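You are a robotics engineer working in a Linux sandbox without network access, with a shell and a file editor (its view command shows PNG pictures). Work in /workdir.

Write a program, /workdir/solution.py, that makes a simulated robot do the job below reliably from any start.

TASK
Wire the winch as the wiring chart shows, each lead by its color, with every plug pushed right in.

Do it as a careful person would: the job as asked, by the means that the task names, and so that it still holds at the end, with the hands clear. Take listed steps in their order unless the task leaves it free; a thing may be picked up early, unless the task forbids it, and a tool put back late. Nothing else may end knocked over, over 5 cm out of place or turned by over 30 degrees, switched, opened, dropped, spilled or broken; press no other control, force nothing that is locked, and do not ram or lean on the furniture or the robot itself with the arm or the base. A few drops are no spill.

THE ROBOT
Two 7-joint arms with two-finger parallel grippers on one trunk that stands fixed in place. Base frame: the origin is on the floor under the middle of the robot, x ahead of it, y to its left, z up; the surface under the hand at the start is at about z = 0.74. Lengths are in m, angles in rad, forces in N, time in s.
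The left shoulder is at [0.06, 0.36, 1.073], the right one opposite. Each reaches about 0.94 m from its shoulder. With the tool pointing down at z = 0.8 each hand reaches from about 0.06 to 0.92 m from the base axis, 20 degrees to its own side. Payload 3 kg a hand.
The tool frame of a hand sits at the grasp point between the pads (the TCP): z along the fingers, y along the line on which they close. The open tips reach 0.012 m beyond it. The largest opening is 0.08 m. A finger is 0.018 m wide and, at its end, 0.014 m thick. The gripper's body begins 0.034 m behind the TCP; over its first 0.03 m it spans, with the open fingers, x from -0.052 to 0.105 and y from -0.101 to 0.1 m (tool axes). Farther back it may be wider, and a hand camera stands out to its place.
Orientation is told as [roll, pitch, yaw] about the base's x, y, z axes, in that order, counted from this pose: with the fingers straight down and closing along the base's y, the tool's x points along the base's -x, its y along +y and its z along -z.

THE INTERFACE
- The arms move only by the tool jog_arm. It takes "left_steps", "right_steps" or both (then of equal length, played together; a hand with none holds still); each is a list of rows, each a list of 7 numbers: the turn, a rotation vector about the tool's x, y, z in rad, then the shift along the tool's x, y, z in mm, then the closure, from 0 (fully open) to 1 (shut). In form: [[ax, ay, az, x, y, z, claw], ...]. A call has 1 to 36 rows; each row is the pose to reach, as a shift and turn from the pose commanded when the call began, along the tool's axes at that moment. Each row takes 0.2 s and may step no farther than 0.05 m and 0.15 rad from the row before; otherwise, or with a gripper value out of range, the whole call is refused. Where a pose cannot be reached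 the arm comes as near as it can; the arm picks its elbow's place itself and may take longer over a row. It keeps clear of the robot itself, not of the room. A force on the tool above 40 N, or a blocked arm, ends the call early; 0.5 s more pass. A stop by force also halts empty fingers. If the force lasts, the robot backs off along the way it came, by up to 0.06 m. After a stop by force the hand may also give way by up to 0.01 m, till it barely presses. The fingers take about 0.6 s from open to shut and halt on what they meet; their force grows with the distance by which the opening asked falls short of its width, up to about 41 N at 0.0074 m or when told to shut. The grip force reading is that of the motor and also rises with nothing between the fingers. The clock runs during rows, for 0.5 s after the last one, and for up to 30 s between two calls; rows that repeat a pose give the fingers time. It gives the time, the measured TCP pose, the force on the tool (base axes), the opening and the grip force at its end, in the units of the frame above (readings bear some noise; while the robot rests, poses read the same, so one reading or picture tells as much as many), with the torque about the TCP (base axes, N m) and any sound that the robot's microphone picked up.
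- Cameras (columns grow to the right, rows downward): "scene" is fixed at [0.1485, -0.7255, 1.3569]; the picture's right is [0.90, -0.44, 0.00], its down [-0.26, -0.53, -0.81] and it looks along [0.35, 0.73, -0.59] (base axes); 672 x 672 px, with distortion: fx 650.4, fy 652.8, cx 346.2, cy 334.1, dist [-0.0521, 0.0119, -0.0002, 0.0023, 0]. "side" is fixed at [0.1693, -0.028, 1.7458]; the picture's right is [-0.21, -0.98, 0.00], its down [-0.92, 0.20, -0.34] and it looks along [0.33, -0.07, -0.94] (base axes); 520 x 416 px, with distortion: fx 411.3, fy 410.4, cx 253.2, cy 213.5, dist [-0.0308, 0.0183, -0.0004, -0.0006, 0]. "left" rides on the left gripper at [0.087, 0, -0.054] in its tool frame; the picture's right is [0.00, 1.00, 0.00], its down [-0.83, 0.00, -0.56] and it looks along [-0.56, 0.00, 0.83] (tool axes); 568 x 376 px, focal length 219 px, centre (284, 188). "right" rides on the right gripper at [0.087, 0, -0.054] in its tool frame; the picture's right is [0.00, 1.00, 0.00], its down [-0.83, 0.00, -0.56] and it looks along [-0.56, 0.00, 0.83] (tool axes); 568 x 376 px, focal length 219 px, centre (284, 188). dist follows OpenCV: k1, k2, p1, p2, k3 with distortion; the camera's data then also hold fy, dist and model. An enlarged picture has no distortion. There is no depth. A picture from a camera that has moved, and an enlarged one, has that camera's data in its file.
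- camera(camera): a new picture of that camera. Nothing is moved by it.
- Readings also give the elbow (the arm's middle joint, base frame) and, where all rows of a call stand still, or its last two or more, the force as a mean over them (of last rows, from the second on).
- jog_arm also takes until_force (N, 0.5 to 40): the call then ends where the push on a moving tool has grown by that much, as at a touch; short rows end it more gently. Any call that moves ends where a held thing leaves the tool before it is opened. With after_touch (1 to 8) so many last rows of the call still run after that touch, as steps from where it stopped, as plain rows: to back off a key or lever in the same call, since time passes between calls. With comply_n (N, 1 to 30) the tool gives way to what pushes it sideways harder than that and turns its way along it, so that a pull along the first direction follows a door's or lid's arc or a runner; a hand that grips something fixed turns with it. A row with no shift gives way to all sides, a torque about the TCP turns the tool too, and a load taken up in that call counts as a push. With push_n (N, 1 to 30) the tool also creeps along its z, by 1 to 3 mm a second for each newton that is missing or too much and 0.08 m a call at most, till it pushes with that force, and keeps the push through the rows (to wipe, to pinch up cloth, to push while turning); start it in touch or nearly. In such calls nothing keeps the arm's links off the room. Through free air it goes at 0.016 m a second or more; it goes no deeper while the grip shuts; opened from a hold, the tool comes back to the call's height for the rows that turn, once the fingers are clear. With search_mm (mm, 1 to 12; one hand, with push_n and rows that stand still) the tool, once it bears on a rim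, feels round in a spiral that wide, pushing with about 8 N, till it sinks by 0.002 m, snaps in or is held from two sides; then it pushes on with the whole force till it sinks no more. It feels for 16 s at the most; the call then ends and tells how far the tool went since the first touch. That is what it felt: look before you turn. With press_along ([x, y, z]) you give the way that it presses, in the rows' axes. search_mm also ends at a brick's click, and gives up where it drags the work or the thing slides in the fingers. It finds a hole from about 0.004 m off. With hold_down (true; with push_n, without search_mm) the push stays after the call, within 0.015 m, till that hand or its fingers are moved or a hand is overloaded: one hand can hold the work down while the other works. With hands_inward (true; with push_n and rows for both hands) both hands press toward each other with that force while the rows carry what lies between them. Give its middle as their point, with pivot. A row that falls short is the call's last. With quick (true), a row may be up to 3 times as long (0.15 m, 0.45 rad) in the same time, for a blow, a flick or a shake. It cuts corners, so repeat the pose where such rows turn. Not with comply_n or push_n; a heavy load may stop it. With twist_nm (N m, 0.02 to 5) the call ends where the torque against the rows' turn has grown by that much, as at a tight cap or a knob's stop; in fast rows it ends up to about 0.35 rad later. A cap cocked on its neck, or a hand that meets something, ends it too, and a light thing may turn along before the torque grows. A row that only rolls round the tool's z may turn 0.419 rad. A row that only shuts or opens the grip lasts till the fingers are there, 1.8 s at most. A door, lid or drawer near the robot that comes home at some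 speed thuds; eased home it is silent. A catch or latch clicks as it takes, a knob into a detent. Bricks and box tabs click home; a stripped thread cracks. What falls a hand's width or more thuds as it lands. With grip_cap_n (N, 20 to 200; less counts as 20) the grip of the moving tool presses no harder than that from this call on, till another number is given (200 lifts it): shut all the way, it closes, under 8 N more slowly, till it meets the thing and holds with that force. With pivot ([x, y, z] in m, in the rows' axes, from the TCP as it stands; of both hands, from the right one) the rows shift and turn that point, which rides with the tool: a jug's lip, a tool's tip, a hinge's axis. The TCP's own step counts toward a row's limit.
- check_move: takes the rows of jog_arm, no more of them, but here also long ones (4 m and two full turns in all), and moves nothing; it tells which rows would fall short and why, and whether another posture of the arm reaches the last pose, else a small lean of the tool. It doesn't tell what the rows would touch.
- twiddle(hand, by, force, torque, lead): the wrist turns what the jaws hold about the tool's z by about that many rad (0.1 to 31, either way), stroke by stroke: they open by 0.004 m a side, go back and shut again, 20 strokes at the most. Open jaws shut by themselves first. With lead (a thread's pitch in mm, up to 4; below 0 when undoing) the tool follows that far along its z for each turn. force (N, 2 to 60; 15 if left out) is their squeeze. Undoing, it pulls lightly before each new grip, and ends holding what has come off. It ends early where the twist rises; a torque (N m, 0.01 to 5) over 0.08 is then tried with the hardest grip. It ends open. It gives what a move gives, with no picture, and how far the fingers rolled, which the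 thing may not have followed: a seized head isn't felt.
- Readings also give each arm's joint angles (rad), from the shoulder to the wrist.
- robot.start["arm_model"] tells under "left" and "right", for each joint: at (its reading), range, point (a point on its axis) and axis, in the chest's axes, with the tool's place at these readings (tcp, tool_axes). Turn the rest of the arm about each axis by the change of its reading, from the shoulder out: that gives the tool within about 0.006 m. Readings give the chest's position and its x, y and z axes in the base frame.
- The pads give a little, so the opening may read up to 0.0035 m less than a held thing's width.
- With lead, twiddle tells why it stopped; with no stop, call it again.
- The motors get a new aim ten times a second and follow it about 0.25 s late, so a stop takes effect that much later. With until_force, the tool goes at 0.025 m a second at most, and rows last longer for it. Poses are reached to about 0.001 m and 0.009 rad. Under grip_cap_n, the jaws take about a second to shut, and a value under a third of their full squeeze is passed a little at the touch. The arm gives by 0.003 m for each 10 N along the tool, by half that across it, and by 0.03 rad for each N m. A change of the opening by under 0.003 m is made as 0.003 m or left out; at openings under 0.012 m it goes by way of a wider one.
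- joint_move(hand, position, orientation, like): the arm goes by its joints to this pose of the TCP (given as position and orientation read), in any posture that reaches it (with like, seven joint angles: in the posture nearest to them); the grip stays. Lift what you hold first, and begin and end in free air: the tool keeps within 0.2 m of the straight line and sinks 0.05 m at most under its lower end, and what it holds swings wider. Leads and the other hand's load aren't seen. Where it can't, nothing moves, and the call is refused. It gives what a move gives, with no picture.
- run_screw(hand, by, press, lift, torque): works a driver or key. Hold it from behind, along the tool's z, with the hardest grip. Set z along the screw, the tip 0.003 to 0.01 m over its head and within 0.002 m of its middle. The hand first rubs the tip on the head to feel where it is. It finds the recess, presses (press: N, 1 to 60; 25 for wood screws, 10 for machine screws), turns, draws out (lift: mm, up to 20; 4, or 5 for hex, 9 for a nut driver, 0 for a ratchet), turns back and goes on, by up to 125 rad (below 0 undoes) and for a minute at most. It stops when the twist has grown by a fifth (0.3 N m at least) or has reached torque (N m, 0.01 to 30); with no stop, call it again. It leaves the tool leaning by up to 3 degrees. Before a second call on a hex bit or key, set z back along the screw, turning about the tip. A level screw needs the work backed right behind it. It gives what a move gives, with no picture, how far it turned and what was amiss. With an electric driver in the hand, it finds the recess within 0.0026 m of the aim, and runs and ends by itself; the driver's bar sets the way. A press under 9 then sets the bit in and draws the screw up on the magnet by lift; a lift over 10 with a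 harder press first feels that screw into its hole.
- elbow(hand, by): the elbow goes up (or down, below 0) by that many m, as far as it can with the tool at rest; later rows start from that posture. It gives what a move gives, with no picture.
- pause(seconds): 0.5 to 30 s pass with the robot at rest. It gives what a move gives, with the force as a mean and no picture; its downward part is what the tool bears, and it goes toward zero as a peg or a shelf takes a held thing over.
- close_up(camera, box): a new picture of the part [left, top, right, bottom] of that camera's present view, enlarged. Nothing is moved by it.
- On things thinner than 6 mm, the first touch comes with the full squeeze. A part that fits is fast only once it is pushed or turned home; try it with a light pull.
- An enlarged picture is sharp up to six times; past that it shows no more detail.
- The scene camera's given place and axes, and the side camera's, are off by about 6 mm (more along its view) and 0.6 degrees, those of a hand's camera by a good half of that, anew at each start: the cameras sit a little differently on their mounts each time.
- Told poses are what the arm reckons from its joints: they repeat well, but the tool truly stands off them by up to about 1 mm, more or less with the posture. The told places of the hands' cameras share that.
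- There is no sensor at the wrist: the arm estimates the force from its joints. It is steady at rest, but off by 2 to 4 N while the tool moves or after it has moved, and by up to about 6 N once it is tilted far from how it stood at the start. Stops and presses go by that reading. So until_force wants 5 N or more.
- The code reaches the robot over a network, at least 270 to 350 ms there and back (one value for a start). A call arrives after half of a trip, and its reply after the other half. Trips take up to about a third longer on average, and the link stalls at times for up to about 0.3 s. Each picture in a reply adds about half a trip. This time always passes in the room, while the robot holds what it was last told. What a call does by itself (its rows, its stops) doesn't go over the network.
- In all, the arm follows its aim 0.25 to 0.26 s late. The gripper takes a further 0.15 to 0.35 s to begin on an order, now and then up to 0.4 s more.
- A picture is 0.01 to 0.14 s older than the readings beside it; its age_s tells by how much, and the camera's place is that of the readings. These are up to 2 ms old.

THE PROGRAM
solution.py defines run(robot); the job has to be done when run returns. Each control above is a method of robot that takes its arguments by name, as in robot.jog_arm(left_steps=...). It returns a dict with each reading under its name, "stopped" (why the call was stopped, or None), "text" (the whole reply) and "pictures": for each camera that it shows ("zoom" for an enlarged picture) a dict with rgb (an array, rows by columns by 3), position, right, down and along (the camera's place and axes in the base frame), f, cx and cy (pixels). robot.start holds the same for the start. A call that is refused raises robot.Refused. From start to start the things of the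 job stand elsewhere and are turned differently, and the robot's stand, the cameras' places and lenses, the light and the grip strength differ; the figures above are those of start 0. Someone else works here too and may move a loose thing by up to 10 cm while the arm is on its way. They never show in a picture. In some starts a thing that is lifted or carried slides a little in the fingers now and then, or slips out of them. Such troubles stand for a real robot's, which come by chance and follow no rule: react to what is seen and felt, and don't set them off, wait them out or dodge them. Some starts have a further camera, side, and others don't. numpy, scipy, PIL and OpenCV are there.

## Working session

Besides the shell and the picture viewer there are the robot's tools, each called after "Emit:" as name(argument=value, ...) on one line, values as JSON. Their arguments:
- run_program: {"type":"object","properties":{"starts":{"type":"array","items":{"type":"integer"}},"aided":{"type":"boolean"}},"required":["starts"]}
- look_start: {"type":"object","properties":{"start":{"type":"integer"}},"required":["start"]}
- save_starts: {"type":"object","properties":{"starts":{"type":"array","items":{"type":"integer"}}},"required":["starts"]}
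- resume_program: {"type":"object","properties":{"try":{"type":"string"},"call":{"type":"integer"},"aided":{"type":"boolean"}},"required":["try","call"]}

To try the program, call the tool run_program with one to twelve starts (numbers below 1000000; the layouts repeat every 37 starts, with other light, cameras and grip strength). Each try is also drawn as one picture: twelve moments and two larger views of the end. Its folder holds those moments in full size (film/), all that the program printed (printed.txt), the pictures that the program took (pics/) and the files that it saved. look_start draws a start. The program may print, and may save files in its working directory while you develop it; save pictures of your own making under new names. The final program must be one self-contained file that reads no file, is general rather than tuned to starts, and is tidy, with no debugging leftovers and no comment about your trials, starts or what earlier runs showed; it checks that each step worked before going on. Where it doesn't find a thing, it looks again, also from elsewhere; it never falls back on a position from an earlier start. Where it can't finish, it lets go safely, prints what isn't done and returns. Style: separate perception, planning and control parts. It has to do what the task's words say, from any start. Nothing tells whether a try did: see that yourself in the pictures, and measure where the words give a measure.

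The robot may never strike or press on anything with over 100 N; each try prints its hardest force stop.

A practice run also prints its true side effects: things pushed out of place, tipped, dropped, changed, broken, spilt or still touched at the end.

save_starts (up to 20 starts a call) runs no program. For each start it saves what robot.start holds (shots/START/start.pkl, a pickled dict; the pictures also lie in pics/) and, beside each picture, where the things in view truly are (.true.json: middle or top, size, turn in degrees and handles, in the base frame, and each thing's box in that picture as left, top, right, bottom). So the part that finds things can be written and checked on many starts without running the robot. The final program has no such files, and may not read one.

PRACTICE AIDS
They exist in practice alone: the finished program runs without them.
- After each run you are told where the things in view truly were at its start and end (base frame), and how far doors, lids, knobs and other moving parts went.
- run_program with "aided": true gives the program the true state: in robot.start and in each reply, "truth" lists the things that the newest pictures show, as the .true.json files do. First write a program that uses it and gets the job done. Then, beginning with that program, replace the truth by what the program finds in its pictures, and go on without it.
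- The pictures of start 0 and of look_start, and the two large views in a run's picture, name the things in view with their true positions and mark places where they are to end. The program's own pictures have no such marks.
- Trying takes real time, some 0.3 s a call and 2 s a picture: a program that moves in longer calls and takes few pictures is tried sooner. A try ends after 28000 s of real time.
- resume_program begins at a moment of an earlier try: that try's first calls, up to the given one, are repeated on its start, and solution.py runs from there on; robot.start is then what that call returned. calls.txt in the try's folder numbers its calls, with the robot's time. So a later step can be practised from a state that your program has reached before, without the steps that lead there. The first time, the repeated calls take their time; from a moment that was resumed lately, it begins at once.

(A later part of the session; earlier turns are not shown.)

```bash
cd /workdir/dev && cat p4.py hook.py
```

```text
# ---------------------------------------------------------------------------------------------
# Control
# ---------------------------------------------------------------------------------------------

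OVERVIEW_Z = TABLE_Z + 0.23
RELEASE_OPENING = 0.028     # wide enough to let go, narrow enough to pass between seated plugs
TOUCH_FORCE = 6
PUSH_FORCE = 30
HOME = 0.0025               # a plug is home with its collar no farther than this from the socket
ATTEMPTS = 7


class Mishap(Exception):
    """A step did not work out."""


class Arm:
    """One arm with its gripper and camera. Rows count from the commanded pose, so that is kept as the aim."""

    def __init__(self, robot, hand):
        self.robot, self.hand, self.reply = robot, hand, robot.start
        self.kinematics = Kinematics(robot.start, hand)
        self.aim, self.closure, self.mount = self.pose, 0.0, np.zeros(6)
        self.first_view = View(robot.start["pictures"][hand], hand, self.pose, self.opening)

    @property
    def pose(self):
        turn = Rotation.from_euler("xyz", self.reply[f"{self.hand}_orientation"])
        return Pose(np.array(self.reply[f"{self.hand}_position"]), turn.as_matrix() @ FINGERS_DOWN)

    @property
    def opening(self):
        return self.reply[f"{self.hand}_width"]

    def call(self, control, **arguments):
        try:
            return control(**arguments)
        except self.robot.Refused as refusal:
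            raise Mishap(f"a call was refused: {refusal}") from refusal

    def jog(self, *goals, opening=None, step=0.04, rest=0, **guard):
        """Straight moves through the goals. With a guard it tells whether the call was stopped early."""
        if opening is not None:
            self.closure = float(np.clip(1 - opening / FULL_OPENING, 0, 1))
        poses = [self.aim]
        for goal in goals or [self.aim]:
            poses += poses[-1].path_to(goal, step, 0.12)
        rows = [[*self.aim.turn_to(pose).tolist(),
                 *(1000 * (pose.position - self.aim.position) @ self.aim.axes).tolist(), self.closure]
                for pose in poses[1:] + poses[-1:] * rest]
        self.reply = self.call(self.robot.jog_arm, **{f"{self.hand}_steps": rows}, **guard)
        stopped = self.reply["stopped"]
        self.aim = self.pose if stopped or "push_n" in guard else poses[-1]
        if not guard and (stopped or np.linalg.norm(self.pose.position - self.aim.position) > 0.006):
            raise Mishap(f"the {self.hand} hand fell short: {stopped or 'out of reach'}")
        return bool(stopped)

    def travel(self, goal, step=0.45, turn=1.2):
        """A long move by the joints, in parts short enough to stay near the straight line."""
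        poses = self.pose.path_to(goal, step, turn)
        for pose in poses:
            joints = self.kinematics.posture(pose)
            if joints is None:
                if pose is poses[-1]:
                    raise Mishap(f"a pose is out of the {self.hand} hand's reach")
                continue
            orientation = Rotation.from_matrix(pose.axes @ FINGERS_DOWN).as_euler("xyz")
            self.reply = self.call(self.robot.joint_move, hand=self.hand, position=pose.position.tolist(),
                                   orientation=orientation.tolist(), like=joints.tolist())
            self.aim = self.pose if self.reply["stopped"] else pose
            if self.reply["stopped"]:
                raise Mishap(f"the {self.hand} hand was stopped: {self.reply['stopped']}")

    def approach(self, goal):
        """Travels with the empty hand. Where the wrist has to roll far, it does so high over the table."""
        joints = self.kinematics.posture(goal)
        if joints is not None and abs(joints[6] - self.reply[f"{self.hand}_joint angles"][6]) > 2.2:
            for pose in (self.pose, goal):
                if pose.position[2] < OVERVIEW_Z - 0.05 and self.kinematics.reaches(pose.at_height(OVERVIEW_Z)):
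                    self.travel(pose.at_height(OVERVIEW_Z), turn=np.inf)
        self.travel(goal)

    def look(self, points=None):
        """A picture from the hand's camera, enlarged round the points if there are any."""
        if points is None:
            picture = self.call(self.robot.camera, camera=self.hand)["pictures"][self.hand]
        else:
            first, now = self.first_view, self.pose
            pixels = first.project(first.tool.position + (points - now.position) @ now.axes @ first.tool.axes.T)
            size = np.array(first.rgb.shape[1::-1])
            box = np.r_[np.clip(pixels.min(axis=0) - 4, 0, size - 40), np.clip(pixels.max(axis=0) + 4, 40, size)]
            picture = self.call(self.robot.close_up, camera=self.hand, box=box.astype(int).tolist())["pictures"]["zoom"]
        view = View(picture, self.hand, self.pose, self.opening)
        view.remount(self.mount)
        return view

    def holds(self, grip):
        """Whether the shut fingers stand as far apart as the plug's barrel, or its cable, makes them."""
        return self.closure == 1 and (0.0115 if -grip.back > HEEL - 0.01 else 0.001) < self.opening < 0.016

    def heard_snap(self):
        return "snap" in self.reply["text"]

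    def press(self, way):
        """Presses the held plug along this way, feeling for the hole. Tells whether it snapped in."""
        self.jog(rest=4, push_n=PUSH_FORCE, press_along=(way @ self.aim.axes).tolist(), search_mm=6)
        return self.heard_snap()


class Job:
    def __init__(self, robot):
        self.arms = {hand: Arm(robot, hand) for hand in ("left", "right")}
        self.active = None
        self.row = self.wiring = None
        self.places = {}      # colour: where along the row its leftmost loose plug was last seen
        self.gaps = {}        # socket with a plug in it: how far that stands out from home
        self.attempt = 0
        self.pushes = 0

    def use(self, hand):
        """Gives the table to one hand, or to none; the other waits at its side."""
        if self.active not in (None, hand):
            arm = self.arms[self.active]
            side = arm.kinematics.side
            arm.travel(Pose(np.array([0.45, 0.6 * side, 1.05]), attitude(0.3 * side, LEAN)), step=0.6)
        self.active = hand
        return self.arms.get(hand)

    def go_to(self, pose, *also):
        """Brings an empty hand to the pose: the one at work if it reaches this and the other poses."""
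        for hand in sorted(self.arms, key=lambda hand: hand != self.active):
            if self.arms[hand].kinematics.reaches(pose, *also):
                arm = self.use(hand)
                arm.approach(pose)
                return arm
        raise Mishap("a pose is out of both hands' reach")

    def survey(self):
        """Finds the sockets, calibrates both cameras on them and reads the chart."""
        for ahead, aside in ((0.48, 0.0), (0.48, 0.12), (0.48, -0.12), (0.56, 0.05), (0.42, -0.05)):
            views = []
            for arm in self.arms.values():
                across = aside + 0.28 * arm.kinematics.side
                arm.jog(Pose(np.array([ahead, across, 1.02]), attitude(0, 0.3, camera_ahead=False)))
                views += [arm.look(around(np.array([ahead + 0.24, across + half, SOCKET_Z]), 0.1, 0.16, 0.012))
                          for half in (-0.15, 0.15)]
            row = find_row(views)
            if row:
                break
        else:
            raise Mishap("the sockets were not all found")

        def stand(depth, along, height):
            point = row.point(depth, along - 0.6 * row.origin[1], height)
            return point + max(0.0, 0.45 - point[0]) * row.inward

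        def half_row(side):
            return around(row.point(0, 0.11 * side, SOCKET_Z), 0.02, 0.2, 0.02)

        for arm in self.arms.values():
            side = arm.kinematics.side
            arm.jog(Pose(stand(-0.16, 0.34 * side, 0.96), attitude(row.heading - 0.5 * side, 0.15, camera_ahead=False)))
            views.append(arm.look(half_row(side)))
        for hand in ("right", "left"):
            arm = self.use(hand)
            side = arm.kinematics.side
            arm.travel(Pose(stand(-0.2, 0.09 * side, 0.9), attitude(row.heading, 1.1)), turn=np.inf)
            views.append(arm.look(half_row(side)))
            arm.travel(Pose(stand(-0.24, 0.04 * side, 1.0), attitude(row.heading, 1.4)))
            views.append(arm.look(around(row.point(0.1, 0, 0.93), 0.1, 0.25, 0.12)))
            self.wiring = self.wiring or read_chart(views[-1], row)
        self.row, mounts = adjust_row(views, row)
        for hand, arm in self.arms.items():
            arm.mount = mounts[hand]
        for depth, along in ((-0.15, 0.0), (-0.2, 0.1), (-0.2, -0.1)):
            if not self.wiring:
                arm = self.go_to(Pose(stand(depth, along, 1.05), attitude(row.heading, 1.4)))
                self.wiring = read_chart(arm.look(around(row.point(0.2, 0, 0.95), 0.05, 0.22, 0.12)), self.row)
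        if not self.wiring:
            raise Mishap("the chart could not be read")

    def socket_plug(self, index):
        """The plug that belongs in a socket, as it stands when it is home."""
        return Plug(self.wiring[index], self.row.sockets[index] - COLLAR * self.row.inward, self.row.heading)

    def seated_plugs(self):
        return [replace(self.socket_plug(index), centre=self.socket_plug(index).at(-gap))
                for index, gap in self.gaps.items()]

    def find(self, colour):
        """Looks for a lead where it was last seen, then all over the table. Gives its loose plugs and the sight."""
        known = [self.places[colour] + offset for offset in np.roll((-0.03, 0.09, -0.12), -self.attempt)[:2]
                 if colour in self.places]
        for depth, along in [(-0.17, along) for along in known] + list(product((-0.17, -0.25), (0.2, -0.2, 0.45, -0.45))):
            pose = Pose(self.row.point(depth, along, OVERVIEW_Z), attitude(self.row.heading, LEAN))
            if not any(arm.kinematics.reaches(pose) for arm in self.arms.values()):
                continue
            sight = scan_table(self.go_to(pose).look(), self.row, self.seated_plugs())
            for plug in sorted(sight.plugs, key=lambda plug: self.row.along(plug.centre)):
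                self.places[plug.colour] = self.row.along(plug.centre)
            if any(plug.colour == colour for plug in sight.plugs):
                return left_to_right([plug for plug in sight.plugs if plug.colour == colour]), sight
        raise Mishap(f"no loose {colour} plug was seen")

    def crosses_wiring(self, start, end):
        low, high = (end, start - 0.05) if end < start else (start + 0.05, end)
        return any(low < self.row.places[index] < high for index in self.gaps)

    def plan(self, hands, plugs, sight, errand):
        arms = {hand: self.arms[hand].kinematics for hand in hands}
        transfer = plan_transfer(arms, self.row, plugs, sight, self.seated_plugs(), errand, max(0, self.attempt - 1))
        if transfer is None:
            raise Mishap(f"no hand can take the {plugs[0].colour} plug")
        return transfer

    def take(self, rough, sight, errand):
        """Measures the plug of a roughly planned transfer from close by and lifts it. Gives the exact transfer."""
        arm, row, colour = self.use(rough.hand), self.row, rough.plug.colour
        arm.approach(rough.grasp.pose.shifted(HOVER * UP))
        plug = measure_plug(arm.look(around(rough.plug.centre, 0.048, 0.048, 0.008)), rough.plug)
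        if plug is None:
            raise Mishap(f"the {colour} plug is not where it was")
        others = [other for other in sight.plugs if other is not rough.plug]
        transfer = self.plan([rough.hand], [plug], replace(sight, plugs=others), errand)
        grasp = transfer.grasp
        if np.linalg.norm(arm.aim.turn_to(grasp.pose)) > 0.35:
            arm.approach(grasp.pose.shifted(HOVER * UP))
        arm.jog(grasp.pose.shifted(0.06 * UP), grasp.pose.shifted(0.02 * UP), opening=grasp.opening, rest=1)
        arm.jog(grasp.pose.shifted(-FEEL * UP), step=0.003, until_force=TOUCH_FORCE)
        if arm.pose.position[2] > grasp.pose.position[2] + 0.007:
            raise Mishap(f"something lies in the fingers' way to the {colour} plug")
        arm.jog(arm.aim.shifted(0.0005 * UP), opening=0)
        if not arm.holds(grasp.grip):
            raise Mishap(f"the fingers missed the {colour} plug")
        lifted = arm.aim.at_height(max(DRAG_Z, arm.aim.position[2] + 0.02))
        arm.jog(lifted, *[self.drawn_back(lifted)] * bool(row.depth(lifted.position) > -0.09))
        return transfer

    def drawn_back(self, pose):
        return pose.shifted(min(0, -0.11 - self.row.depth(pose.position)) * self.row.inward)

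    def carry(self, transfer, way):
        arm = self.arms[transfer.hand]
        for pose in way:
            self.places[transfer.plug.colour] = self.row.along((arm.pose.position + pose.position) / 2)
            arm.travel(pose, step=0.25)
            if not arm.holds(transfer.grasp.grip):
                raise Mishap(f"the {transfer.plug.colour} plug slipped in the fingers")
        self.places[transfer.plug.colour] = self.row.along(arm.pose.position)

    def let_go(self):
        """Lays down what the hand at work holds, and lifts the open hand."""
        arm = self.arms[self.active]
        if arm.closure == 1 and arm.opening > 0.001 and arm.pose.position[2] > LYING_Z + 0.02:
            with suppress(Mishap):
                low = self.drawn_back(arm.pose).at_height(LYING_Z + 0.03)
                if np.linalg.norm(low.position - arm.pose.position) > 0.06:
                    arm.travel(low.at_height(DRAG_Z), step=0.25)
                arm.jog(low, low.at_height(LYING_Z + 0.0095), step=0.006, until_force=TOUCH_FORCE)
        with suppress(Mishap):
            arm.jog(opening=max(arm.opening, RELEASE_OPENING), rest=1)
        with suppress(Mishap):
            arm.jog(arm.aim.at_height(max(arm.aim.position[2], LYING_Z + HOVER + 0.01)))

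    def push_home(self, arm, grip, index):
        """Pushes the held plug into the socket in front of it and lets go. One that is not fast is drawn back."""
        row = self.row
        self.pushes += 1
        if not arm.press(row.inward):
            if row.depth(arm.pose.position) > row.depth(entry_pose(row, index, grip, -0.015).position):
                arm.jog(arm.aim.shifted(0.025 * row.inward), step=0.002, until_force=PUSH_FORCE + 5)
            if not arm.heard_snap():
                if not arm.jog(entry_pose(row, index, grip, 0.035), step=0.004, until_force=2 * TOUCH_FORCE):
                    return False
                arm.press(row.inward)
        self.gaps[index] = 0.0
        arm.jog(opening=RELEASE_OPENING, rest=1)
        arm.jog(arm.aim.shifted(0.035 * UP - 0.015 * row.inward), self.inspection_pose(index))
        return True

    def insert(self, transfer, index):
        """Measures how the plug sits in the fingers, lines it up and pushes it home. Tells whether it went in."""
        arm, grip, row = self.arms[transfer.hand], transfer.grasp.grip, self.row
        for _ in range(2):
            expected = Plug(self.wiring[index], arm.pose.position + grip.back * row.inward - grip.above * UP, row.heading)
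            held = measure_held(arm.look(around(expected.centre, 0.048, 0.02, 0.008)), expected)
            grip = held and grip.corrected(arm.pose.position, held)
            if not (grip and grip.suits_socket):
                return False
            arm.jog(entry_pose(row, index, grip, 0.008))
            if self.push_home(arm, grip, index):
                return True
        return False

    def plug_in(self, index):
        """One try at getting a loose plug into a socket. It may end with the plug laid down for another grip."""
        colour, row = self.wiring[index], self.row
        partner = next((other for other in self.gaps if self.wiring[other] == colour), None)
        if partner is not None and not self.attempt:
            self.places[colour] = row.places[partner] - TRAIL
        plugs, sight = self.find(colour)
        if partner is None:
            hanging = self.crosses_wiring(self.places[colour], row.places[index])
            errand = Errand(row.places[index] - 0.07 * hanging, index, hanging)
        else:
            errand = Errand(row.places[partner] - TRAIL, index, tethered=True)
        transfer = self.take(self.plan(self.arms, plugs, sight, errand), sight, errand)
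        self.carry(transfer, transfer.way)
        if transfer.to_socket:
            if self.insert(transfer, index):
                return
            print(f"The {colour} plug did not go in; taking it anew.")
            self.carry(transfer, [transfer.spot])
        self.let_go()

    def inspection_pose(self, index):
        return Pose(self.row.sockets[index] - 0.095 * self.row.inward + 0.07 * UP, attitude(self.row.heading, LEAN))

    def inspect(self, index):
        """Measures how far a socket's plug stands out, and forgets the plug if it is not there."""
        pose, plug, arm = self.inspection_pose(index), self.socket_plug(index), self.arms.get(self.active)
        if arm is None or np.linalg.norm(arm.pose.position - pose.position) > 0.01:
            arm = self.go_to(pose)
        self.gaps[index] = seating_gap(arm.look(around(plug.at(-0.02), 0.045, 0.04, 0.008)), plug)
        if self.gaps[index] is None:
            del self.gaps[index]

    def push_again(self, index):
        """Takes a plug that is only partly in its socket, and pushes it home."""
        grip = Grip.from_table()
        pose = grip.pose(self.socket_plug(index).at(-self.gaps[index]), self.row.heading)
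        arm = self.go_to(self.inspection_pose(index), entry_pose(self.row, index, grip, -0.04))
        arm.jog(pose.shifted(0.035 * UP - 0.015 * self.row.inward), opening=RELEASE_OPENING, rest=2)
        arm.jog(pose, step=0.005, until_force=TOUCH_FORCE)
        arm.jog(opening=0)
        if not (arm.holds(grip) and self.push_home(arm, grip, index)):
            del self.gaps[index]
            raise Mishap(f"the {self.wiring[index]} plug could not be pushed home")

    def connect(self, index):
        """One step toward a socket with its plug home. Tells whether that is seen to be so."""
        if index not in self.gaps:
            self.plug_in(index)
        elif self.gaps[index] > HOME:
            self.push_again(index)
        if index in self.gaps:
            self.inspect(index)
        return self.gaps.get(index, np.inf) <= HOME

    def shift(self, colour, place):
        """One try at getting a lead's left plug to a place along the row. Tells whether it lies there already."""
        plugs, sight = self.find(colour)
        start = self.places[colour]
        if abs(start - place) < 0.06:
            return True
        if self.crosses_wiring(start, place):
            errand = Errand(place, hanging=True)
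        elif place > start:
            errand = Errand(place, overshoot=0.04)
        else:
            plugs, errand = plugs[::-1], Errand(place - TRAIL)
        rough = self.plan(self.arms, plugs, sight, errand)
        if abs(self.row.along(rough.spot.position - rough.plug.centre + self.row.origin)) < 0.04:
            return True
        transfer = self.take(rough, sight, errand)
        self.carry(transfer, transfer.way)
        self.let_go()
        return False

    def persist(self, step, *arguments):
        """Repeats a step until it tells that it is finished, letting go after every mishap."""
        for self.attempt in range(ATTEMPTS):
            try:
                if step(*arguments):
                    return
            except Mishap as mishap:
                print(f"Trying again: {mishap}.")
                self.let_go()

    def work(self):
        self.survey()
        order = work_order(self.wiring)
        for colour in COLOURS:
            if colour not in self.places:
                self.persist(self.find, colour)
        parked = parking_places(order, self.places, self.row)
        for colour, place in parked.items():
            self.persist(self.shift, colour, place)
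        for colour, index in order:
            if parked.pop(colour, None) is not None:
                while parked:
                    self.persist(self.shift, parked.popitem()[0], waiting_place(self.row))
            self.persist(self.connect, index)
        for _ in range(3):      # go over all sockets until none needs another push
            pushes = self.pushes
            for index in reversed(range(len(self.wiring))):
                self.persist(self.connect, index)
            if self.pushes == pushes:
                break

    def finish(self):
        """Takes the hands clear and tells what is not done."""
        if self.active:
            self.let_go()
            with suppress(Mishap):
                self.use(None)
        missing = [f"{colour} in socket {index + 1} from the left" for index, colour in enumerate(self.wiring or [])
                   if self.gaps.get(index, np.inf) > HOME]
        if not self.wiring:
            print("Not done: no lead is plugged in.")
        else:
            print(f"Not done: {', '.join(missing)}." if missing else "All plugs are home.")


def run(robot):
    job = Job(robot)
    try:
        job.work()
    except Mishap as mishap:
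        print(f"Stopping: {mishap}.")
    job.finish()


# ===== development hook: logs calls, keeps pictures =====
import pickle as _pk, time as _tm, traceback as _tb
_LOG=open('log.txt','w'); _N=[0]; _TRUTH=[None]; _T0=_tm.time()
np.set_printoptions(precision=4,suppress=True,linewidth=220)
def _log(*a):
    print(*a,file=_LOG); _LOG.flush()
_print=print
def print(*a,**k):
    if 'file' not in k: _log('PRINT',*a)
    _print(*a,**k)
_call=Arm.call
def _logged(self,control,**kw):
    _N[0]+=1; t=_tm.time()
    if _N[0]>560: raise SystemError('development limit of calls')
    try: L=_call(self,control,**kw)
    except Mishap as m:
        _log(_N[0],'REFUSED',m); raise
    _TRUTH[0]=L.get('truth'); h=self.hand
    if 'camera' not in kw:
        ex=[l for l in L['text'].split('\n') if not l.startswith(('left_','right_','chest','t:','left joints','right joints'))]
        kind='jm' if 'like' in kw else 'jog%d'%len(kw[h+'_steps'])
        _log(_N[0],kind,h[0],'t',L['t'],L[h+'_position'],L[h+'_orientation'],'w',L[h+'_width'],'F',L[h+'_wrist_force'],'q',np.round(L[h+'_joint angles'],2).tolist(),'real %.0f'%(_tm.time()-t),[e[:90] for e in ex] or '')
    return L
Arm.call=_logged
_look=Arm.look
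def _kept(self,points=None):
    import sys
    v=_look(self,points); v.truth=_TRUTH[0]; who=sys._getframe(1).f_code.co_name
    name=f'v{_N[0]:03d}_{who}'
    _pk.dump(dict(rgb=v.rgb.astype(np.uint8),position=v.told_position,right=v.told_axes[:,0],down=v.told_axes[:,1],along=v.told_axes[:,2],f=v.focal,cx=v.middle[0],cy=v.middle[1],hand=v.hand,tool=(v.tool.position,v.tool.axes),opening=v.opening,mount=self.mount,truth=v.truth,points=points,row=_JOB[0].row and (_JOB[0].row.sockets,_JOB[0].row.heading),home=sorted(_JOB[0].gaps)),open(name+'.pkl','wb'))
    _log(_N[0],'look',name,'f=%.0f'%v.focal); return v
Arm.look=_kept
def _short(x):
    if isinstance(x,Plug): return f'<{x.colour} {np.round(x.centre,4).tolist()} h={np.degrees(x.heading):.1f} p={np.degrees(x.pitch):.1f} s={x.score:.2f}>'
    if isinstance(x,Transfer): return f'<T {x.hand} sock={x.to_socket} open={x.grasp.opening:.3f} lean={x.grasp.grip.lean} back={x.grasp.grip.back} ahead={x.grasp.grip.camera_ahead} {x.plug.colour} h={np.degrees(x.plug.heading):.0f} skew={np.degrees(x.grasp.heading-x.plug.heading):.0f} way={[np.round(p.position,2).tolist() for p in x.way]}>'
    if isinstance(x,Sight): return _short(x.plugs)
    if isinstance(x,Row): return f'<Row {x.heading:.4f} {x.sockets.mean(0)} {np.round(x.sockets[:,1],4).tolist()}>'
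    if isinstance(x,(list,tuple)): return '['+', '.join(_short(a) for a in x)+']'
    return str(x)
def _trace(name):
    f=globals()[name]
    def g(*a,**k):
        t=_tm.time(); r=f(*a,**k)
        tr=''
        if name in('measure_plug','measure_held','seating_gap') and getattr(a[0],'truth',None):
            col=[x for x in a if isinstance(x,Plug)][0].colour
            tr=' TRUE '+str([(q['centre'],q['yaw']+90,q['tilt']) for q in a[0].truth if q['name']==col+' bullet plug'])
        _log('   ',name,'%.1fs'%(_tm.time()-t),_short(r),tr); return r
    globals()[name]=g
for _n in('find_row','adjust_row','read_chart','scan_table','measure_plug','measure_held','seating_gap','plan_transfer','parking_places'):
    if _n in globals(): _trace(_n)
_JOB=[None]; _init=Job.__init__
def _init2(self,robot):
    _JOB[0]=self; _init(self,robot)
Job.__init__=_init2
_run=run
def run(robot):
    try: _run(robot)
    except Exception:
        _log(_tb.format_exc()); raise
    _log('real total %.0f'%(_tm.time()-_T0))
```

```bash
cd /workdir/dev && cat p2.py && cat p1.py
```

```text
def ramp(values, zero, one):
    return np.clip((values - zero) / (one - zero), 0, 1)


def balanced(view):
    """The picture as a share of the table's colour, which is the commonest pale colour in it."""
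    pixels = view.rgb[::4, ::4].reshape(-1, 3)
    low, high = pixels.min(axis=1), pixels.max(axis=1)
    pale = pixels[(low >= min(0.6, np.median(low / (high + 1))) * high) & (high >= np.median(high))]
    return (view.rgb + 2) / np.median(pale, axis=0)


def colour_map(rgb, colour):
    """How well each pixel of a balanced picture matches a lead's colour, from 0 to 1."""
    hue, saturation, value = cv2.split(cv2.cvtColor(rgb, cv2.COLOR_RGB2HSV))
    if colour == "black":
        return ramp(value, 0.62, 0.42) * ramp(saturation, 0.35, 0.2)
    return ramp(saturation, 0.18, 0.4) * ramp(np.abs((hue - HUES[colour] + 180) % 360 - 180), 25, 12)


def flank(places, radii):
    """Points on a plug: place along the axis, offset across it, bulge toward the camera, and the edge's normal."""
    return [(place, radius, 0, 0, 1) for place, radius in np.broadcast(places, radii)]


def rim(place, radius, degrees, outward=1):
    """Points as those of a flank, on a circle round the axis at these angles from the camera's side of it."""
    return [(place, radius * np.sin(angle), radius * np.cos(angle), outward, 0) for angle in np.radians(degrees)]


def both_sides(points):
    return np.vstack([points, np.multiply(points, [1, -1, 1, 1, -1])])


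FLAT = TIP - 0.0006     # the flat end of the pin, inside of its chamfer
BOOT_FLANK = flank(np.linspace(BOOT + 0.001, HEEL - 0.003, 4), np.linspace(0.0035, 0.0043, 4))
OUTLINE = both_sides(flank(np.linspace(HEEL + 0.004, COLLAR - 0.002, 8), BARREL_RADIUS) + BOOT_FLANK
                     + flank((TIP - 0.012, TIP - 0.003), PIN_RADIUS) + rim(FLAT, 0.0017, (15, 45))
                     + rim(COLLAR, BARREL_RADIUS, (32, 42, 53)) + rim(COLLAR, 0.001, (90,))
                     + rim(HEEL, 0.0055, (170, 147, 115), -1) + [(HEEL + 0.0012, 0.0065, 0, -0.62, 0.78)])
EDGES = both_sides(flank(np.linspace(COLLAR + 0.012, TIP - 0.003, 6), PIN_RADIUS) + rim(COLLAR, PIN_RADIUS, (10, 25))
                   + rim(FLAT, 0.0017, (130, 150, 170)) + [(FLAT - 0.0008, 0.0023, 0, 0.7, 0.7)]
                   + rim(COLLAR, BARREL_RADIUS, (8, 20, 32, 44, 56, 68, 115, 130, 145))
                   + flank(np.linspace(0.001, COLLAR - 0.001, 4), BARREL_RADIUS)
                   + rim(HEEL, 0.0055, (15, 40, 60)) + BOOT_FLANK + rim(BOOT, 0.0033, (40, 60)))


class Matcher:
    """Fits and judges plugs of one colour in one view."""

    def __init__(self, view, colour):
        rgb = balanced(view)
        self.view, self.share = view, colour_map(rgb, colour)
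        self.ink, self.shades = 1 - rgb.min(axis=2), np.log(view.rgb + 15)
        self.evidence = self.ink + np.ptp(rgb, axis=2) / 2

    def contrast(self, image, model, step, centres, axes, silhouette=False):
        """The image's values inside less those outside of a model's points, for many poses at once."""
        place, offset, bulge, forward, sideways = model.T[..., None]
        rays, axes = (centres - self.view.position)[:, None], axes[:, None]
        side = unit(np.cross(rays, axes))
        near = np.cross(side, axes) * (np.sign(np.sum(rays * axes, axis=2, keepdims=True) + place) if silhouette else 1)
        points = centres[:, None] + place * axes + offset * side + bulge * near
        normals = step * (forward * axes + sideways * side)
        return np.nan_to_num(self.view.sample(image, points - normals) - self.view.sample(image, points + normals))

    def crispness(self, image, step, centres, axes):
        """From 0 to 1, how clearly the edges of plugs in these poses show."""
        contrast = np.linalg.norm(self.contrast(image, EDGES, step, centres, axes), axis=-1)
        return np.mean(contrast / (contrast + 0.15), axis=1)

    def evolve(self, guess, shifts, turns, ratings, count, pivot=0.0):
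        """The plug near the guess that is rated best; found by an evolution strategy, with a round for each rating.

        shifts (along, across, toward the camera) and turns (heading, pitch; about the pivot, a place on the axis)
        tell how far off the guess may be.
        """
        start = guess.at(pivot)
        frame = np.diag(shifts) @ [guess.axis, direction(guess.heading + np.pi / 2), unit(self.view.position - start)]
        random, mean, spread = np.random.default_rng(0), np.zeros(5), np.eye(5)
        for rating in ratings:
            trials = random.multivariate_normal(mean, spread, count)
            angles = [guess.heading, guess.pitch] + trials[:, 3:] * turns
            axes = direction(*angles.T).T
            centres = start + trials[:, :3] @ frame - pivot * axes
            sunk = LYING_Z - 0.002 - centres[:, 2] - np.minimum(HEEL * axes[:, 2], COLLAR * axes[:, 2])
            scores = rating(centres, axes) - 20 * np.maximum(0, sunk)
            order = np.argsort(0.001 * np.sum(trials ** 2, axis=1) - scores)
            best = trials[order[:count // 8]]
            mean, spread = best.mean(axis=0), (best - mean).T @ (best - mean) / len(best)
        return Plug(guess.colour, centres[order[0]], *wrap(angles[order[0]]), scores[order[0]])

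    def fit(self, guess, shifts, turns, rounds=10, up_to=np.inf):
        """The plug near the guess whose outline, behind up_to, stands out best from a pale ground."""
        def rating(centres, axes):
            return np.mean([self.contrast(self.evidence, OUTLINE[OUTLINE[:, 0] < up_to], step, centres, axes, True)
                            for step in (0.0003, 0.0009, 0.002)], axis=(0, 2))

        return self.evolve(guess, shifts, turns, [rating] * rounds, 16 * rounds)

    def sharpen(self, rough):
        """Finds a plug's distance and pitch as well, from its fine edges, by trying several of each."""
        scale, ratings = self.view.focal / np.linalg.norm(rough.centre - self.view.position), []
        for step in (0.0012, 0.0006, 0.0003):
            ratings += 4 * [partial(self.crispness, cv2.GaussianBlur(self.shades, None, scale * step / 2), step)]
        pixel, fits = self.view.project(rough.at(FLAT)), []
        for rise, pitch in product((-0.004, 0.004), np.linspace(-0.25, 0.5, 6)):
            tip = self.view.at_height(pixel, rough.at(-0.012)[2] + rise + 0.047 * np.sin(pitch))
            guess = replace(rough, centre=tip - FLAT * direction(rough.heading, pitch), pitch=pitch)
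            fits.append(self.evolve(guess, (0.0012, 0.0008, 0.004), (0.025, 0.06), ratings, 200, FLAT))
        return max(fits, key=lambda plug: plug.score)

    def slide(self, guess, places, *spreads, **options):
        """The best of the fits that begin at these places along the guess's axis."""
        return max((self.fit(replace(guess, centre=centre), *spreads, **options) for centre in guess.at(places)),
                   key=lambda plug: plug.score)

    def strips(self, image, plug, start, end, offsets=(0,)):
        """The image's means on lines along the plug, at these offsets from its axis."""
        side = unit(np.cross(plug.centre - self.view.position, plug.axis))
        lines = plug.at(np.linspace(start, end, 12)) + np.multiply.outer(offsets, side)[:, None]
        return np.nan_to_num(self.view.sample(image, lines)).mean(axis=1)

    def filling(self, plug):
        """How much of the barrel has the colour, over its whole width."""
        return self.strips(self.share, plug, HEEL + 0.005, COLLAR - 0.002, (-0.005, 0, 0.005)).min()

    def pointing(self, plug):
        """By how much the boot is darker than the pin; below zero for a plug that is turned round."""
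        return (self.strips(self.ink, plug, BOOT, HEEL - 0.002)
                - self.strips(self.ink, plug, COLLAR + 0.003, COLLAR + 0.016))[0]

    def likeness(self, plug):
        """From 0 to 1, how sure it is that a loose plug lies there."""
        beside = self.strips(self.share, plug, HEEL, COLLAR, (-0.0105, 0.0105)).mean()
        ahead = self.strips(self.share, plug, COLLAR + 0.004, TIP, (-0.005, 0, 0.005)).mean()
        crispness = self.crispness(self.shades, 0.0012, plug.centre[None], plug.axis[None])[0]
        return (ramp(self.filling(plug), 0.25, 0.8) * ramp(self.pointing(plug), 0.05, 0.45) * ramp(crispness, 0.4, 0.65)
                * ramp(beside, 0.7, 0.2) * ramp(ahead, 0.7, 0.2) * ramp(plug.score, 0.04, 0.14))


def barrel_stencil(angle, step):
    """A filter that answers 1 to a barrel lying at this angle to the rows of a top view."""
    cells = lattice(np.zeros(3), step * direction(-angle), step * direction(np.pi / 2 - angle), 18, 18)
    beyond = np.abs(cells[..., :2]) - [(COLLAR - HEEL) / 2, BARREL_RADIUS]
    inside = beyond.max(axis=2) < -0.0015
    beside = (np.abs(beyond.max(axis=2) - 0.004) < 0.002) & (beyond[..., 1] > -0.003)
    return np.float32(inside / inside.sum() - 0.8 * beside / beside.sum())


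@dataclass
class Sight:
    """What a view shows on the table: loose plugs, and points that are covered by leads."""
    plugs: list
    clutter: np.ndarray


def scan_table(view, row, seated):
    """Finds the loose plugs and the cables in a view from above of the table in front of the devices."""
    rgb, step, middle = balanced(view), 0.0015, (HEEL + COLLAR) / 2
    fingers = [view.tool.position + points @ view.tool.axes.T for points in finger_points(view.opening)]
    for points in fingers + [around(plug.at(middle), 0.02, 0.009, 0.009) for plug in seated]:
        cv2.fillConvexPoly(rgb, cv2.convexHull(np.int32(view.project(points))), (1, 1, 1))
    table = lattice(row.point(-0.17, row.along(view.position), LYING_Z), step * row.inward, step * row.left, 113, 240)
    top = np.nan_to_num(view.sample(rgb, table), nan=1.0)
    shares = {colour: colour_map(top, colour) for colour in COLOURS}
    angles = np.arange(18) * np.pi / 18
    stencils = [barrel_stencil(angle, step) for angle in angles]
    found, plugs = [], []
    for colour, share in shares.items():
        matcher = Matcher(view, colour)
        answers = np.array([cv2.filter2D(share, -1, stencil, borderType=cv2.BORDER_CONSTANT) for stencil in stencils])
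        best = cv2.GaussianBlur(answers.max(axis=0), (3, 3), 0)
        for i, j in sorted(peaks(best, 0.55, 13), key=lambda cell: -best[tuple(cell)])[:6]:
            for heading in row.heading + angles[answers[:, i, j].argmax()] + np.array([0, np.pi]):
                guess = Plug(colour, table[i, j] - middle * direction(heading), heading)
                plug = matcher.fit(guess, (0.002, 0.001, 0), (0.1, 0), rounds=5)
                found.append(replace(plug, score=matcher.likeness(plug)))
    for plug in sorted(found, key=lambda plug: -plug.score):
        if (plug.score > 0.22 and sum(other.colour == plug.colour for other in plugs + seated) < 2
                and all(np.linalg.norm(plug.at(middle) - other.at(middle)) > 0.012 for other in plugs)):
            plugs.append(plug)
    return Sight(plugs, table[::2, ::2][np.max(list(shares.values()), axis=0)[::2, ::2] > 0.7])


def measure_plug(view, expected):
    """A loose plug's exact pose from a close view, or None if it is not near its expected place."""
    matcher = Matcher(view, expected.colour)
    turned = replace(expected, centre=expected.at(HEEL + COLLAR), heading=expected.heading + np.pi)
    guesses = [matcher.slide(guess, (-0.008, 0, 0.008), (0.003, 0.003, 0.005), (0.1, 0.05)) for guess in (expected, turned)]
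    plug = max(map(matcher.sharpen, [expected] + guesses), key=lambda plug: plug.score)
    if plug.score < 0.53 or matcher.filling(plug) < 0.2:
        return None
    if plug.at(HEEL / 2)[2] < LYING_Z + 0.005 and abs(plug.pitch) < 0.08:
        return replace(plug, centre=view.at_height(view.project(plug.centre), LYING_Z), pitch=0.0)
    return plug


def measure_held(view, expected):
    """The pose of the plug in the fingers, or None if it is not seen near the expected one."""
    matcher = Matcher(view, expected.colour)
    plug = matcher.sharpen(matcher.slide(expected, (-0.008, 0, 0.008), (0.003, 0.0007, 0.003), (0.015, 0.12)))
    return plug if plug.score > 0.58 else None


def seating_gap(view, seated):
    """How far a socket's plug stands out from its seated place, or None if there is none of its colour."""
    matcher = Matcher(view, seated.colour)
    plug = matcher.slide(seated, -0.006 * np.arange(5), (0.002, 0.0007, 0.0005), (0.02, 0.02),
                         rounds=8, up_to=COLLAR + 0.003)
    return (seated.centre - plug.centre) @ seated.axis if matcher.filling(plug) > 0.5 and plug.score > 0.16 else None


# ---------------------------------------------------------------------------------------------
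# Perception
# ---------------------------------------------------------------------------------------------

HUES = {"red": 1, "yellow": 47, "green": 130, "blue": 222}


class View:
    """A picture from a hand's camera, with the pose of the camera and of the hand."""

    def __init__(self, picture, hand, tool, opening):
        self.hand, self.tool, self.opening = hand, tool, opening
        self.rgb = np.asarray(picture["rgb"], np.float32)
        self.focal, self.middle = picture["f"], np.array([picture["cx"], picture["cy"]])
        self.told_position = np.array(picture["position"])
        self.told_axes = np.array([picture["right"], picture["down"], picture["along"]]).T
        self.remount(np.zeros(6))

    def remount(self, error):
        """Corrects the camera's pose by a shift and a turn along its own axes."""
        self.position = self.told_position + self.told_axes @ error[:3]
        self.axes = self.told_axes @ Rotation.from_rotvec(error[3:]).as_matrix()

    def project(self, points):
        seen = (points - self.position) @ self.axes
        return self.middle + self.focal * seen[..., :2] / np.maximum(seen[..., 2:], 1e-3)

    def at_height(self, pixel, height):
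        ray = self.axes @ np.append((pixel - self.middle) / self.focal, 1.0)
        return self.position + ray * (height - self.position[2]) / ray[2]

    def sample(self, image, points):
        """The image's values where the points (rows x columns x 3) show; NaN outside of it."""
        pixels = (self.project(points) - 0.5).astype(np.float32)
        return cv2.remap(image, pixels, None, cv2.INTER_LINEAR,
                         borderMode=cv2.BORDER_CONSTANT, borderValue=(np.nan,) * 4)


def lattice(middle, row_step, column_step, rows, columns):
    return (middle + np.arange(-rows, rows + 1)[:, None, None] * row_step
            + np.arange(-columns, columns + 1)[None, :, None] * column_step)


def peaks(score, least, apart):
    return np.argwhere((score >= least) & (score == cv2.dilate(score, np.ones((apart, apart)))))


def spot_score(grey, radius):
    """Correlation with a dark spot of this radius (pixels) on a pale ground, as a socket shows it."""
    outer = radius * RING_RADIUS / HOLE_RADIUS
    span = np.arange(-np.ceil(outer), np.ceil(outer) + 1)
    distance = np.hypot(*np.meshgrid(span, span))
    weight = (distance <= outer) / np.sum(distance <= outer)
    shape = np.clip((distance / radius - 1) / 0.6, -0.5, 0.5)
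    shape -= np.sum(shape * weight)
    shape /= np.sqrt(np.sum(shape ** 2 * weight))
    unseen = cv2.filter2D(np.isnan(grey).astype(np.float32), -1, weight) > 1e-4
    grey = np.nan_to_num(grey)
    variance = cv2.filter2D(grey ** 2, -1, weight) - cv2.filter2D(grey, -1, weight) ** 2
    score = cv2.filter2D(grey, -1, shape * weight) / np.sqrt(np.abs(variance) + 64)
    return np.where(unseen, np.float32(0), score)


def socket_candidates(view):
    """Places where the view shows a socket's ring, taken to be at the sockets' height."""
    grey, step = view.rgb.mean(axis=2), 0.001
    for ahead in np.arange(0.45, 1.0, 0.03):
        face = lattice(np.array([ahead, view.position[1], SOCKET_Z]), step * UP, np.array([0, step, 0]), 35, 500)
        for cell in peaks(spot_score(view.sample(grey, face), HOLE_RADIUS / step), 0.8, 9):
            place = view.at_height(view.project(face[tuple(cell)]), SOCKET_Z)
            if abs(place[0] - ahead) < 0.02:
                yield place


def find_row(views):
    """The straight row of sockets, roughly, or None unless the views show all of them."""
    found = np.array([place for view in views for place in socket_candidates(view)])
    best = []
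    for first in found:
        for second in found[found[:, 1] > first[1] + 0.15]:
            inward = np.cross(unit(second - first), UP)
            members = []
            for place in found[np.abs((found - first) @ inward) < 0.015]:
                if all(np.linalg.norm(place - other) > 0.028 for other in members):
                    members.append(place)
            best = max(best, members, key=len)
    if len(best) != 2 * len(COLOURS):
        return None
    best = np.array(best)
    return Row(best, -np.arctan(np.polyfit(best[:, 1], best[:, 0], 1)[0]))


def socket_pixel(view, row, socket, reach):
    """Where the view shows the hole of a socket that is expected within reach of a place, or None."""
    step = 0.0004
    cells = int((reach + RING_RADIUS) / step) + 3
    face = lattice(socket, step * UP, step * row.left, cells, cells)
    score = spot_score(view.sample(view.rgb.mean(axis=2), face), HOLE_RADIUS / step)
    spots = [(i, j) for i, j in peaks(score, 0.8, 9) if np.linalg.norm(face[i, j] - socket) < reach]
    if not spots:
        return None
    i, j = max(spots, key=lambda cell: score[cell])
    up, left = ((a - c) / (2 * (a - 2 * b + c) - 1e-9) for a, b, c in (score[i - 1:i + 2, j], score[i, j - 1:j + 2]))
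    return view.project(face[i, j] + step * (up * UP + left * row.left))


def adjust_row(views, row):
    """Fits the sockets' places and the mounting errors of both cameras to all views at once."""
    mounts = np.zeros(12)
    spread = np.tile([0.003] * 3 + [0.006] * 3, 2)
    for reach in (0.018, 0.005):
        sightings = [(view, index, pixel) for view in views for index, socket in enumerate(row.sockets)
                     if (pixel := socket_pixel(view, row, socket, reach)) is not None]

        def misfit(values):
            heading, sockets = values[12], values[13:].reshape(-1, 3)
            for view in views:
                view.remount(values[:6] if view.hand == "left" else values[6:12])
            misses = [(view.project(sockets[index]) - pixel) / view.focal
                      * np.linalg.norm(sockets[index] - view.position) for view, index, pixel in sightings]
            off_line = (sockets - sockets.mean(axis=0)) @ np.array([direction(heading), UP]).T
            return np.r_[np.ravel(misses) / 0.0005, off_line.ravel() / 0.0003, values[:12] / spread,
                         (sockets - row.sockets).ravel() / 0.02]

        values = least_squares(misfit, np.r_[mounts, row.heading, row.sockets.ravel()],
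                               loss="soft_l1", x_scale=0.001).x
        misfit(values)
        mounts, row = values[:12], Row(values[13:].reshape(-1, 3), values[12])
    return row, {"left": mounts[:6], "right": mounts[6:]}


def colour_name(rgb):
    """The name of a colour that is given as a share of white."""
    hue, saturation, value = cv2.cvtColor(np.float32(rgb).reshape(1, 1, 3), cv2.COLOR_RGB2HSV)[0, 0]
    if saturation * value < 0.15:
        return "black"
    return min(HUES, key=lambda name: abs(wrap(np.radians(hue - HUES[name]))))


def read_chart(view, row):
    """The colour that the chart gives each socket, or None. Its terminal dots are spaced like the sockets."""
    shares = (row.places - row.places[0]) / (row.places[-1] - row.places[0])
    lines = []
    for radius in (3, 4, 5.5, 7.5):
        score = spot_score(view.rgb.min(axis=2), radius)
        near = cv2.dilate(score, np.ones((3, 3)))
        dots = peaks(score, 0.65, 7)
        for first in dots:
            drop, width = (dots - first).T
            for last in dots[(width > 25 * radius) & (np.abs(drop) < 0.1 * width)]:
                line = np.rint(first + shares[:, None] * (last - first)).astype(int)
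                lines.append((near[tuple(line.T)].min(), int(2 * radius), line))
    for score, margin, line in sorted(lines, key=lambda entry: -entry[0]):
        if score < 0.55:
            break
        names = []
        for i, j in line:
            ink, paper = (cv2.getRectSubPix(view.rgb, (size, size), (float(j), float(i))).reshape(-1, 3)
                          for size in (3, 2 * margin + 1))
            names.append(colour_name(np.median(ink, axis=0) / np.percentile(paper, 70, axis=0)))
        if all(names.count(colour) == 2 for colour in COLOURS):
            return names
    return None
```

```bash
cd /workdir/dev && cat lg.py cut.sh s1.py dv.py ed.py; ls ../runs | tail -12
```

```text
import sys,re,glob
for d in sorted(glob.glob('/workdir/runs/'+sys.argv[1])):
    L=open(d+'/log.txt').read().split('\n'); print('==',d[14:],L[-2][:60]); n='';last=None
    for l in L:
        m=re.match(r'(\d+) ',l)
        if m: n=m[1]
        if 'PRINT' in l or 'REFUSED' in l or 'Error' in l: print(n,l[:170])
        elif 'passed its limit' in l or 'left the' in l or 'thud' in l or ('first touch' in l and 'snap' not in l): print(re.sub(r' q \[.*?\] real \d+','',l)[:330])
        elif 'plan_transfer' in l and len(sys.argv)>2:
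            k=re.search(r'<T (\w)\w+ sock=(\w)\w+ open=(\S+) lean=(\S+) back=(\S+) ahead=(\w)\w+ (\w+) h=(\S+) skew=(\S+)',l)
            if last=='measure' and k: print(f'  {n}:{k[1]} {k[7][:3]} h{k[8]}'+(f' sk{k[9]}' if k[9] not in('0','-0') else '')+(f' lean{k[4]}' if k[4]!='0.5' else '')+(f' back{k[5]}' if k[5]!='0.016' else '')+(' behind' if k[6]=='F' else '')+(' relay' if k[2]=='F' else ''),end=';')
        if l.startswith('    '): last='measure' if 'measure_plug' in l else None
    print()
# cut.sh run from to
awk -v a=$2 -v b=$3 '/^[0-9]+ /{n=$1} n>=a && n<=b' /workdir/runs/$1/log.txt | grep -v " look " | sed -E "s/ q \[[^]]*\] real [0-9]+//; s/.stops so far[^N]*N.,? ?//; s/np.float64//g" | cut -c1-${4:-220}
from dv import *
import sys
def sheet(vs,path,w,h,cols):
    ims=[]
    for v in vs:
        im=img(v); s=min(w/im.shape[1],h/im.shape[0]); im=cv2.resize(im,None,fx=s,fy=s,interpolation=cv2.INTER_AREA)
        c=np.zeros((h,w,3),np.uint8); c[:im.shape[0],:im.shape[1]]=im[:h,:w]; ims.append(label(c,v.name[-22:]))
    while len(ims)%cols: ims.append(np.zeros((h,w,3),np.uint8))
    cv2.imwrite(path,np.vstack([np.hstack(ims[i:i+cols]) for i in range(0,len(ims),cols)])[...,::-1])
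if __name__=='__main__':
    vs=views(sys.argv[1]); a=[int(x) for x in sys.argv[2:]]
    if len(a)>3: vs=vs[a[3]:a[4]:(a[5] if len(a)>5 else 1)]
    print(len(vs),[(v.rgb.shape[:2],round(v.focal)) for v in vs[:4]])
    sheet(vs,'/workdir/v/s.png',*a[:3])
from lib import *
import pickle,glob,time,os
from mont import mont
np.set_printoptions(precision=4,suppress=True,linewidth=220)
def loadv(path):
    p=pickle.load(open(path,'rb'));v=View(p,p['hand'],Pose(*p['tool']),p['opening']);v.remount(p['mount']);v.truth=p['truth'];v.points=p['points']
    v.row=p['row'] and Row(*p['row']);v.home=p['home'];v.name=path.split('runs/')[-1][:-4];return v
def views(pat): return [loadv(f) for f in sorted(glob.glob('/workdir/runs/'+pat+'.pkl'))]
def img(v): return np.ascontiguousarray(v.rgb.astype(np.uint8))
def label(im,t): cv2.putText(im,t,(4,14),cv2.FONT_HERSHEY_SIMPLEX,0.45,(255,0,255),1,cv2.LINE_AA); return im

import json
LAY=json.load(open('/workdir/dev/lay.json'))
SOCK=np.array([0.295,0.193,0.137,0.04,-0.005,-0.05,-0.095,-0.14,-0.239,-0.291])
def true_row(i):
    xf,yc=LAY[i%37] if isinstance(LAY,list) else LAY[str(i%37)]
    return Row(np.c_[np.full(10,xf),SOCK+yc,np.full(10,0.782)],0.0)
def shot_views():
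    for i in range(37):
        st=pickle.load(open(f'/workdir/shots/{i}/start.pkl','rb'))
        for h in ('left','right'):
            v=View(st['pictures'][h],h,Pose(np.array(st[h+'_position']),Rotation.from_euler('xyz',st[h+'_orientation']).as_matrix()@FINGERS_DOWN),0.08)
            T=json.load(open(f'/workdir/shots/{i}/pics/000_{h}.true.json')); v.truth=T if isinstance(T,list) else T['things']
            v.row=true_row(i); v.name=f'shot{i}{h[0]}'; v.home=[]; yield v

def seated_of(v): return [Plug('grkgkrbyyb'[i].translate(str.maketrans({'g':'green','r':'red','k':'black','b':'blue','y':'yellow'})),v.row.sockets[i]-COLLAR*v.row.inward,v.row.heading) for i in v.home]
def edit(f,*pairs):
    s=open('/workdir/dev/'+f).read()
    for a,b in zip(pairs[::2],pairs[1::2]):
        assert s.count(a)==1,(s.count(a),a); s=s.replace(a,b)
    open('/workdir/dev/'+f,'w').write(s)
010_start0
010_start1
011_start1
011_start3
011_start34
011_start7
012_start40
012_start58
012_start59
012_start70
012_start71
012_start72
```

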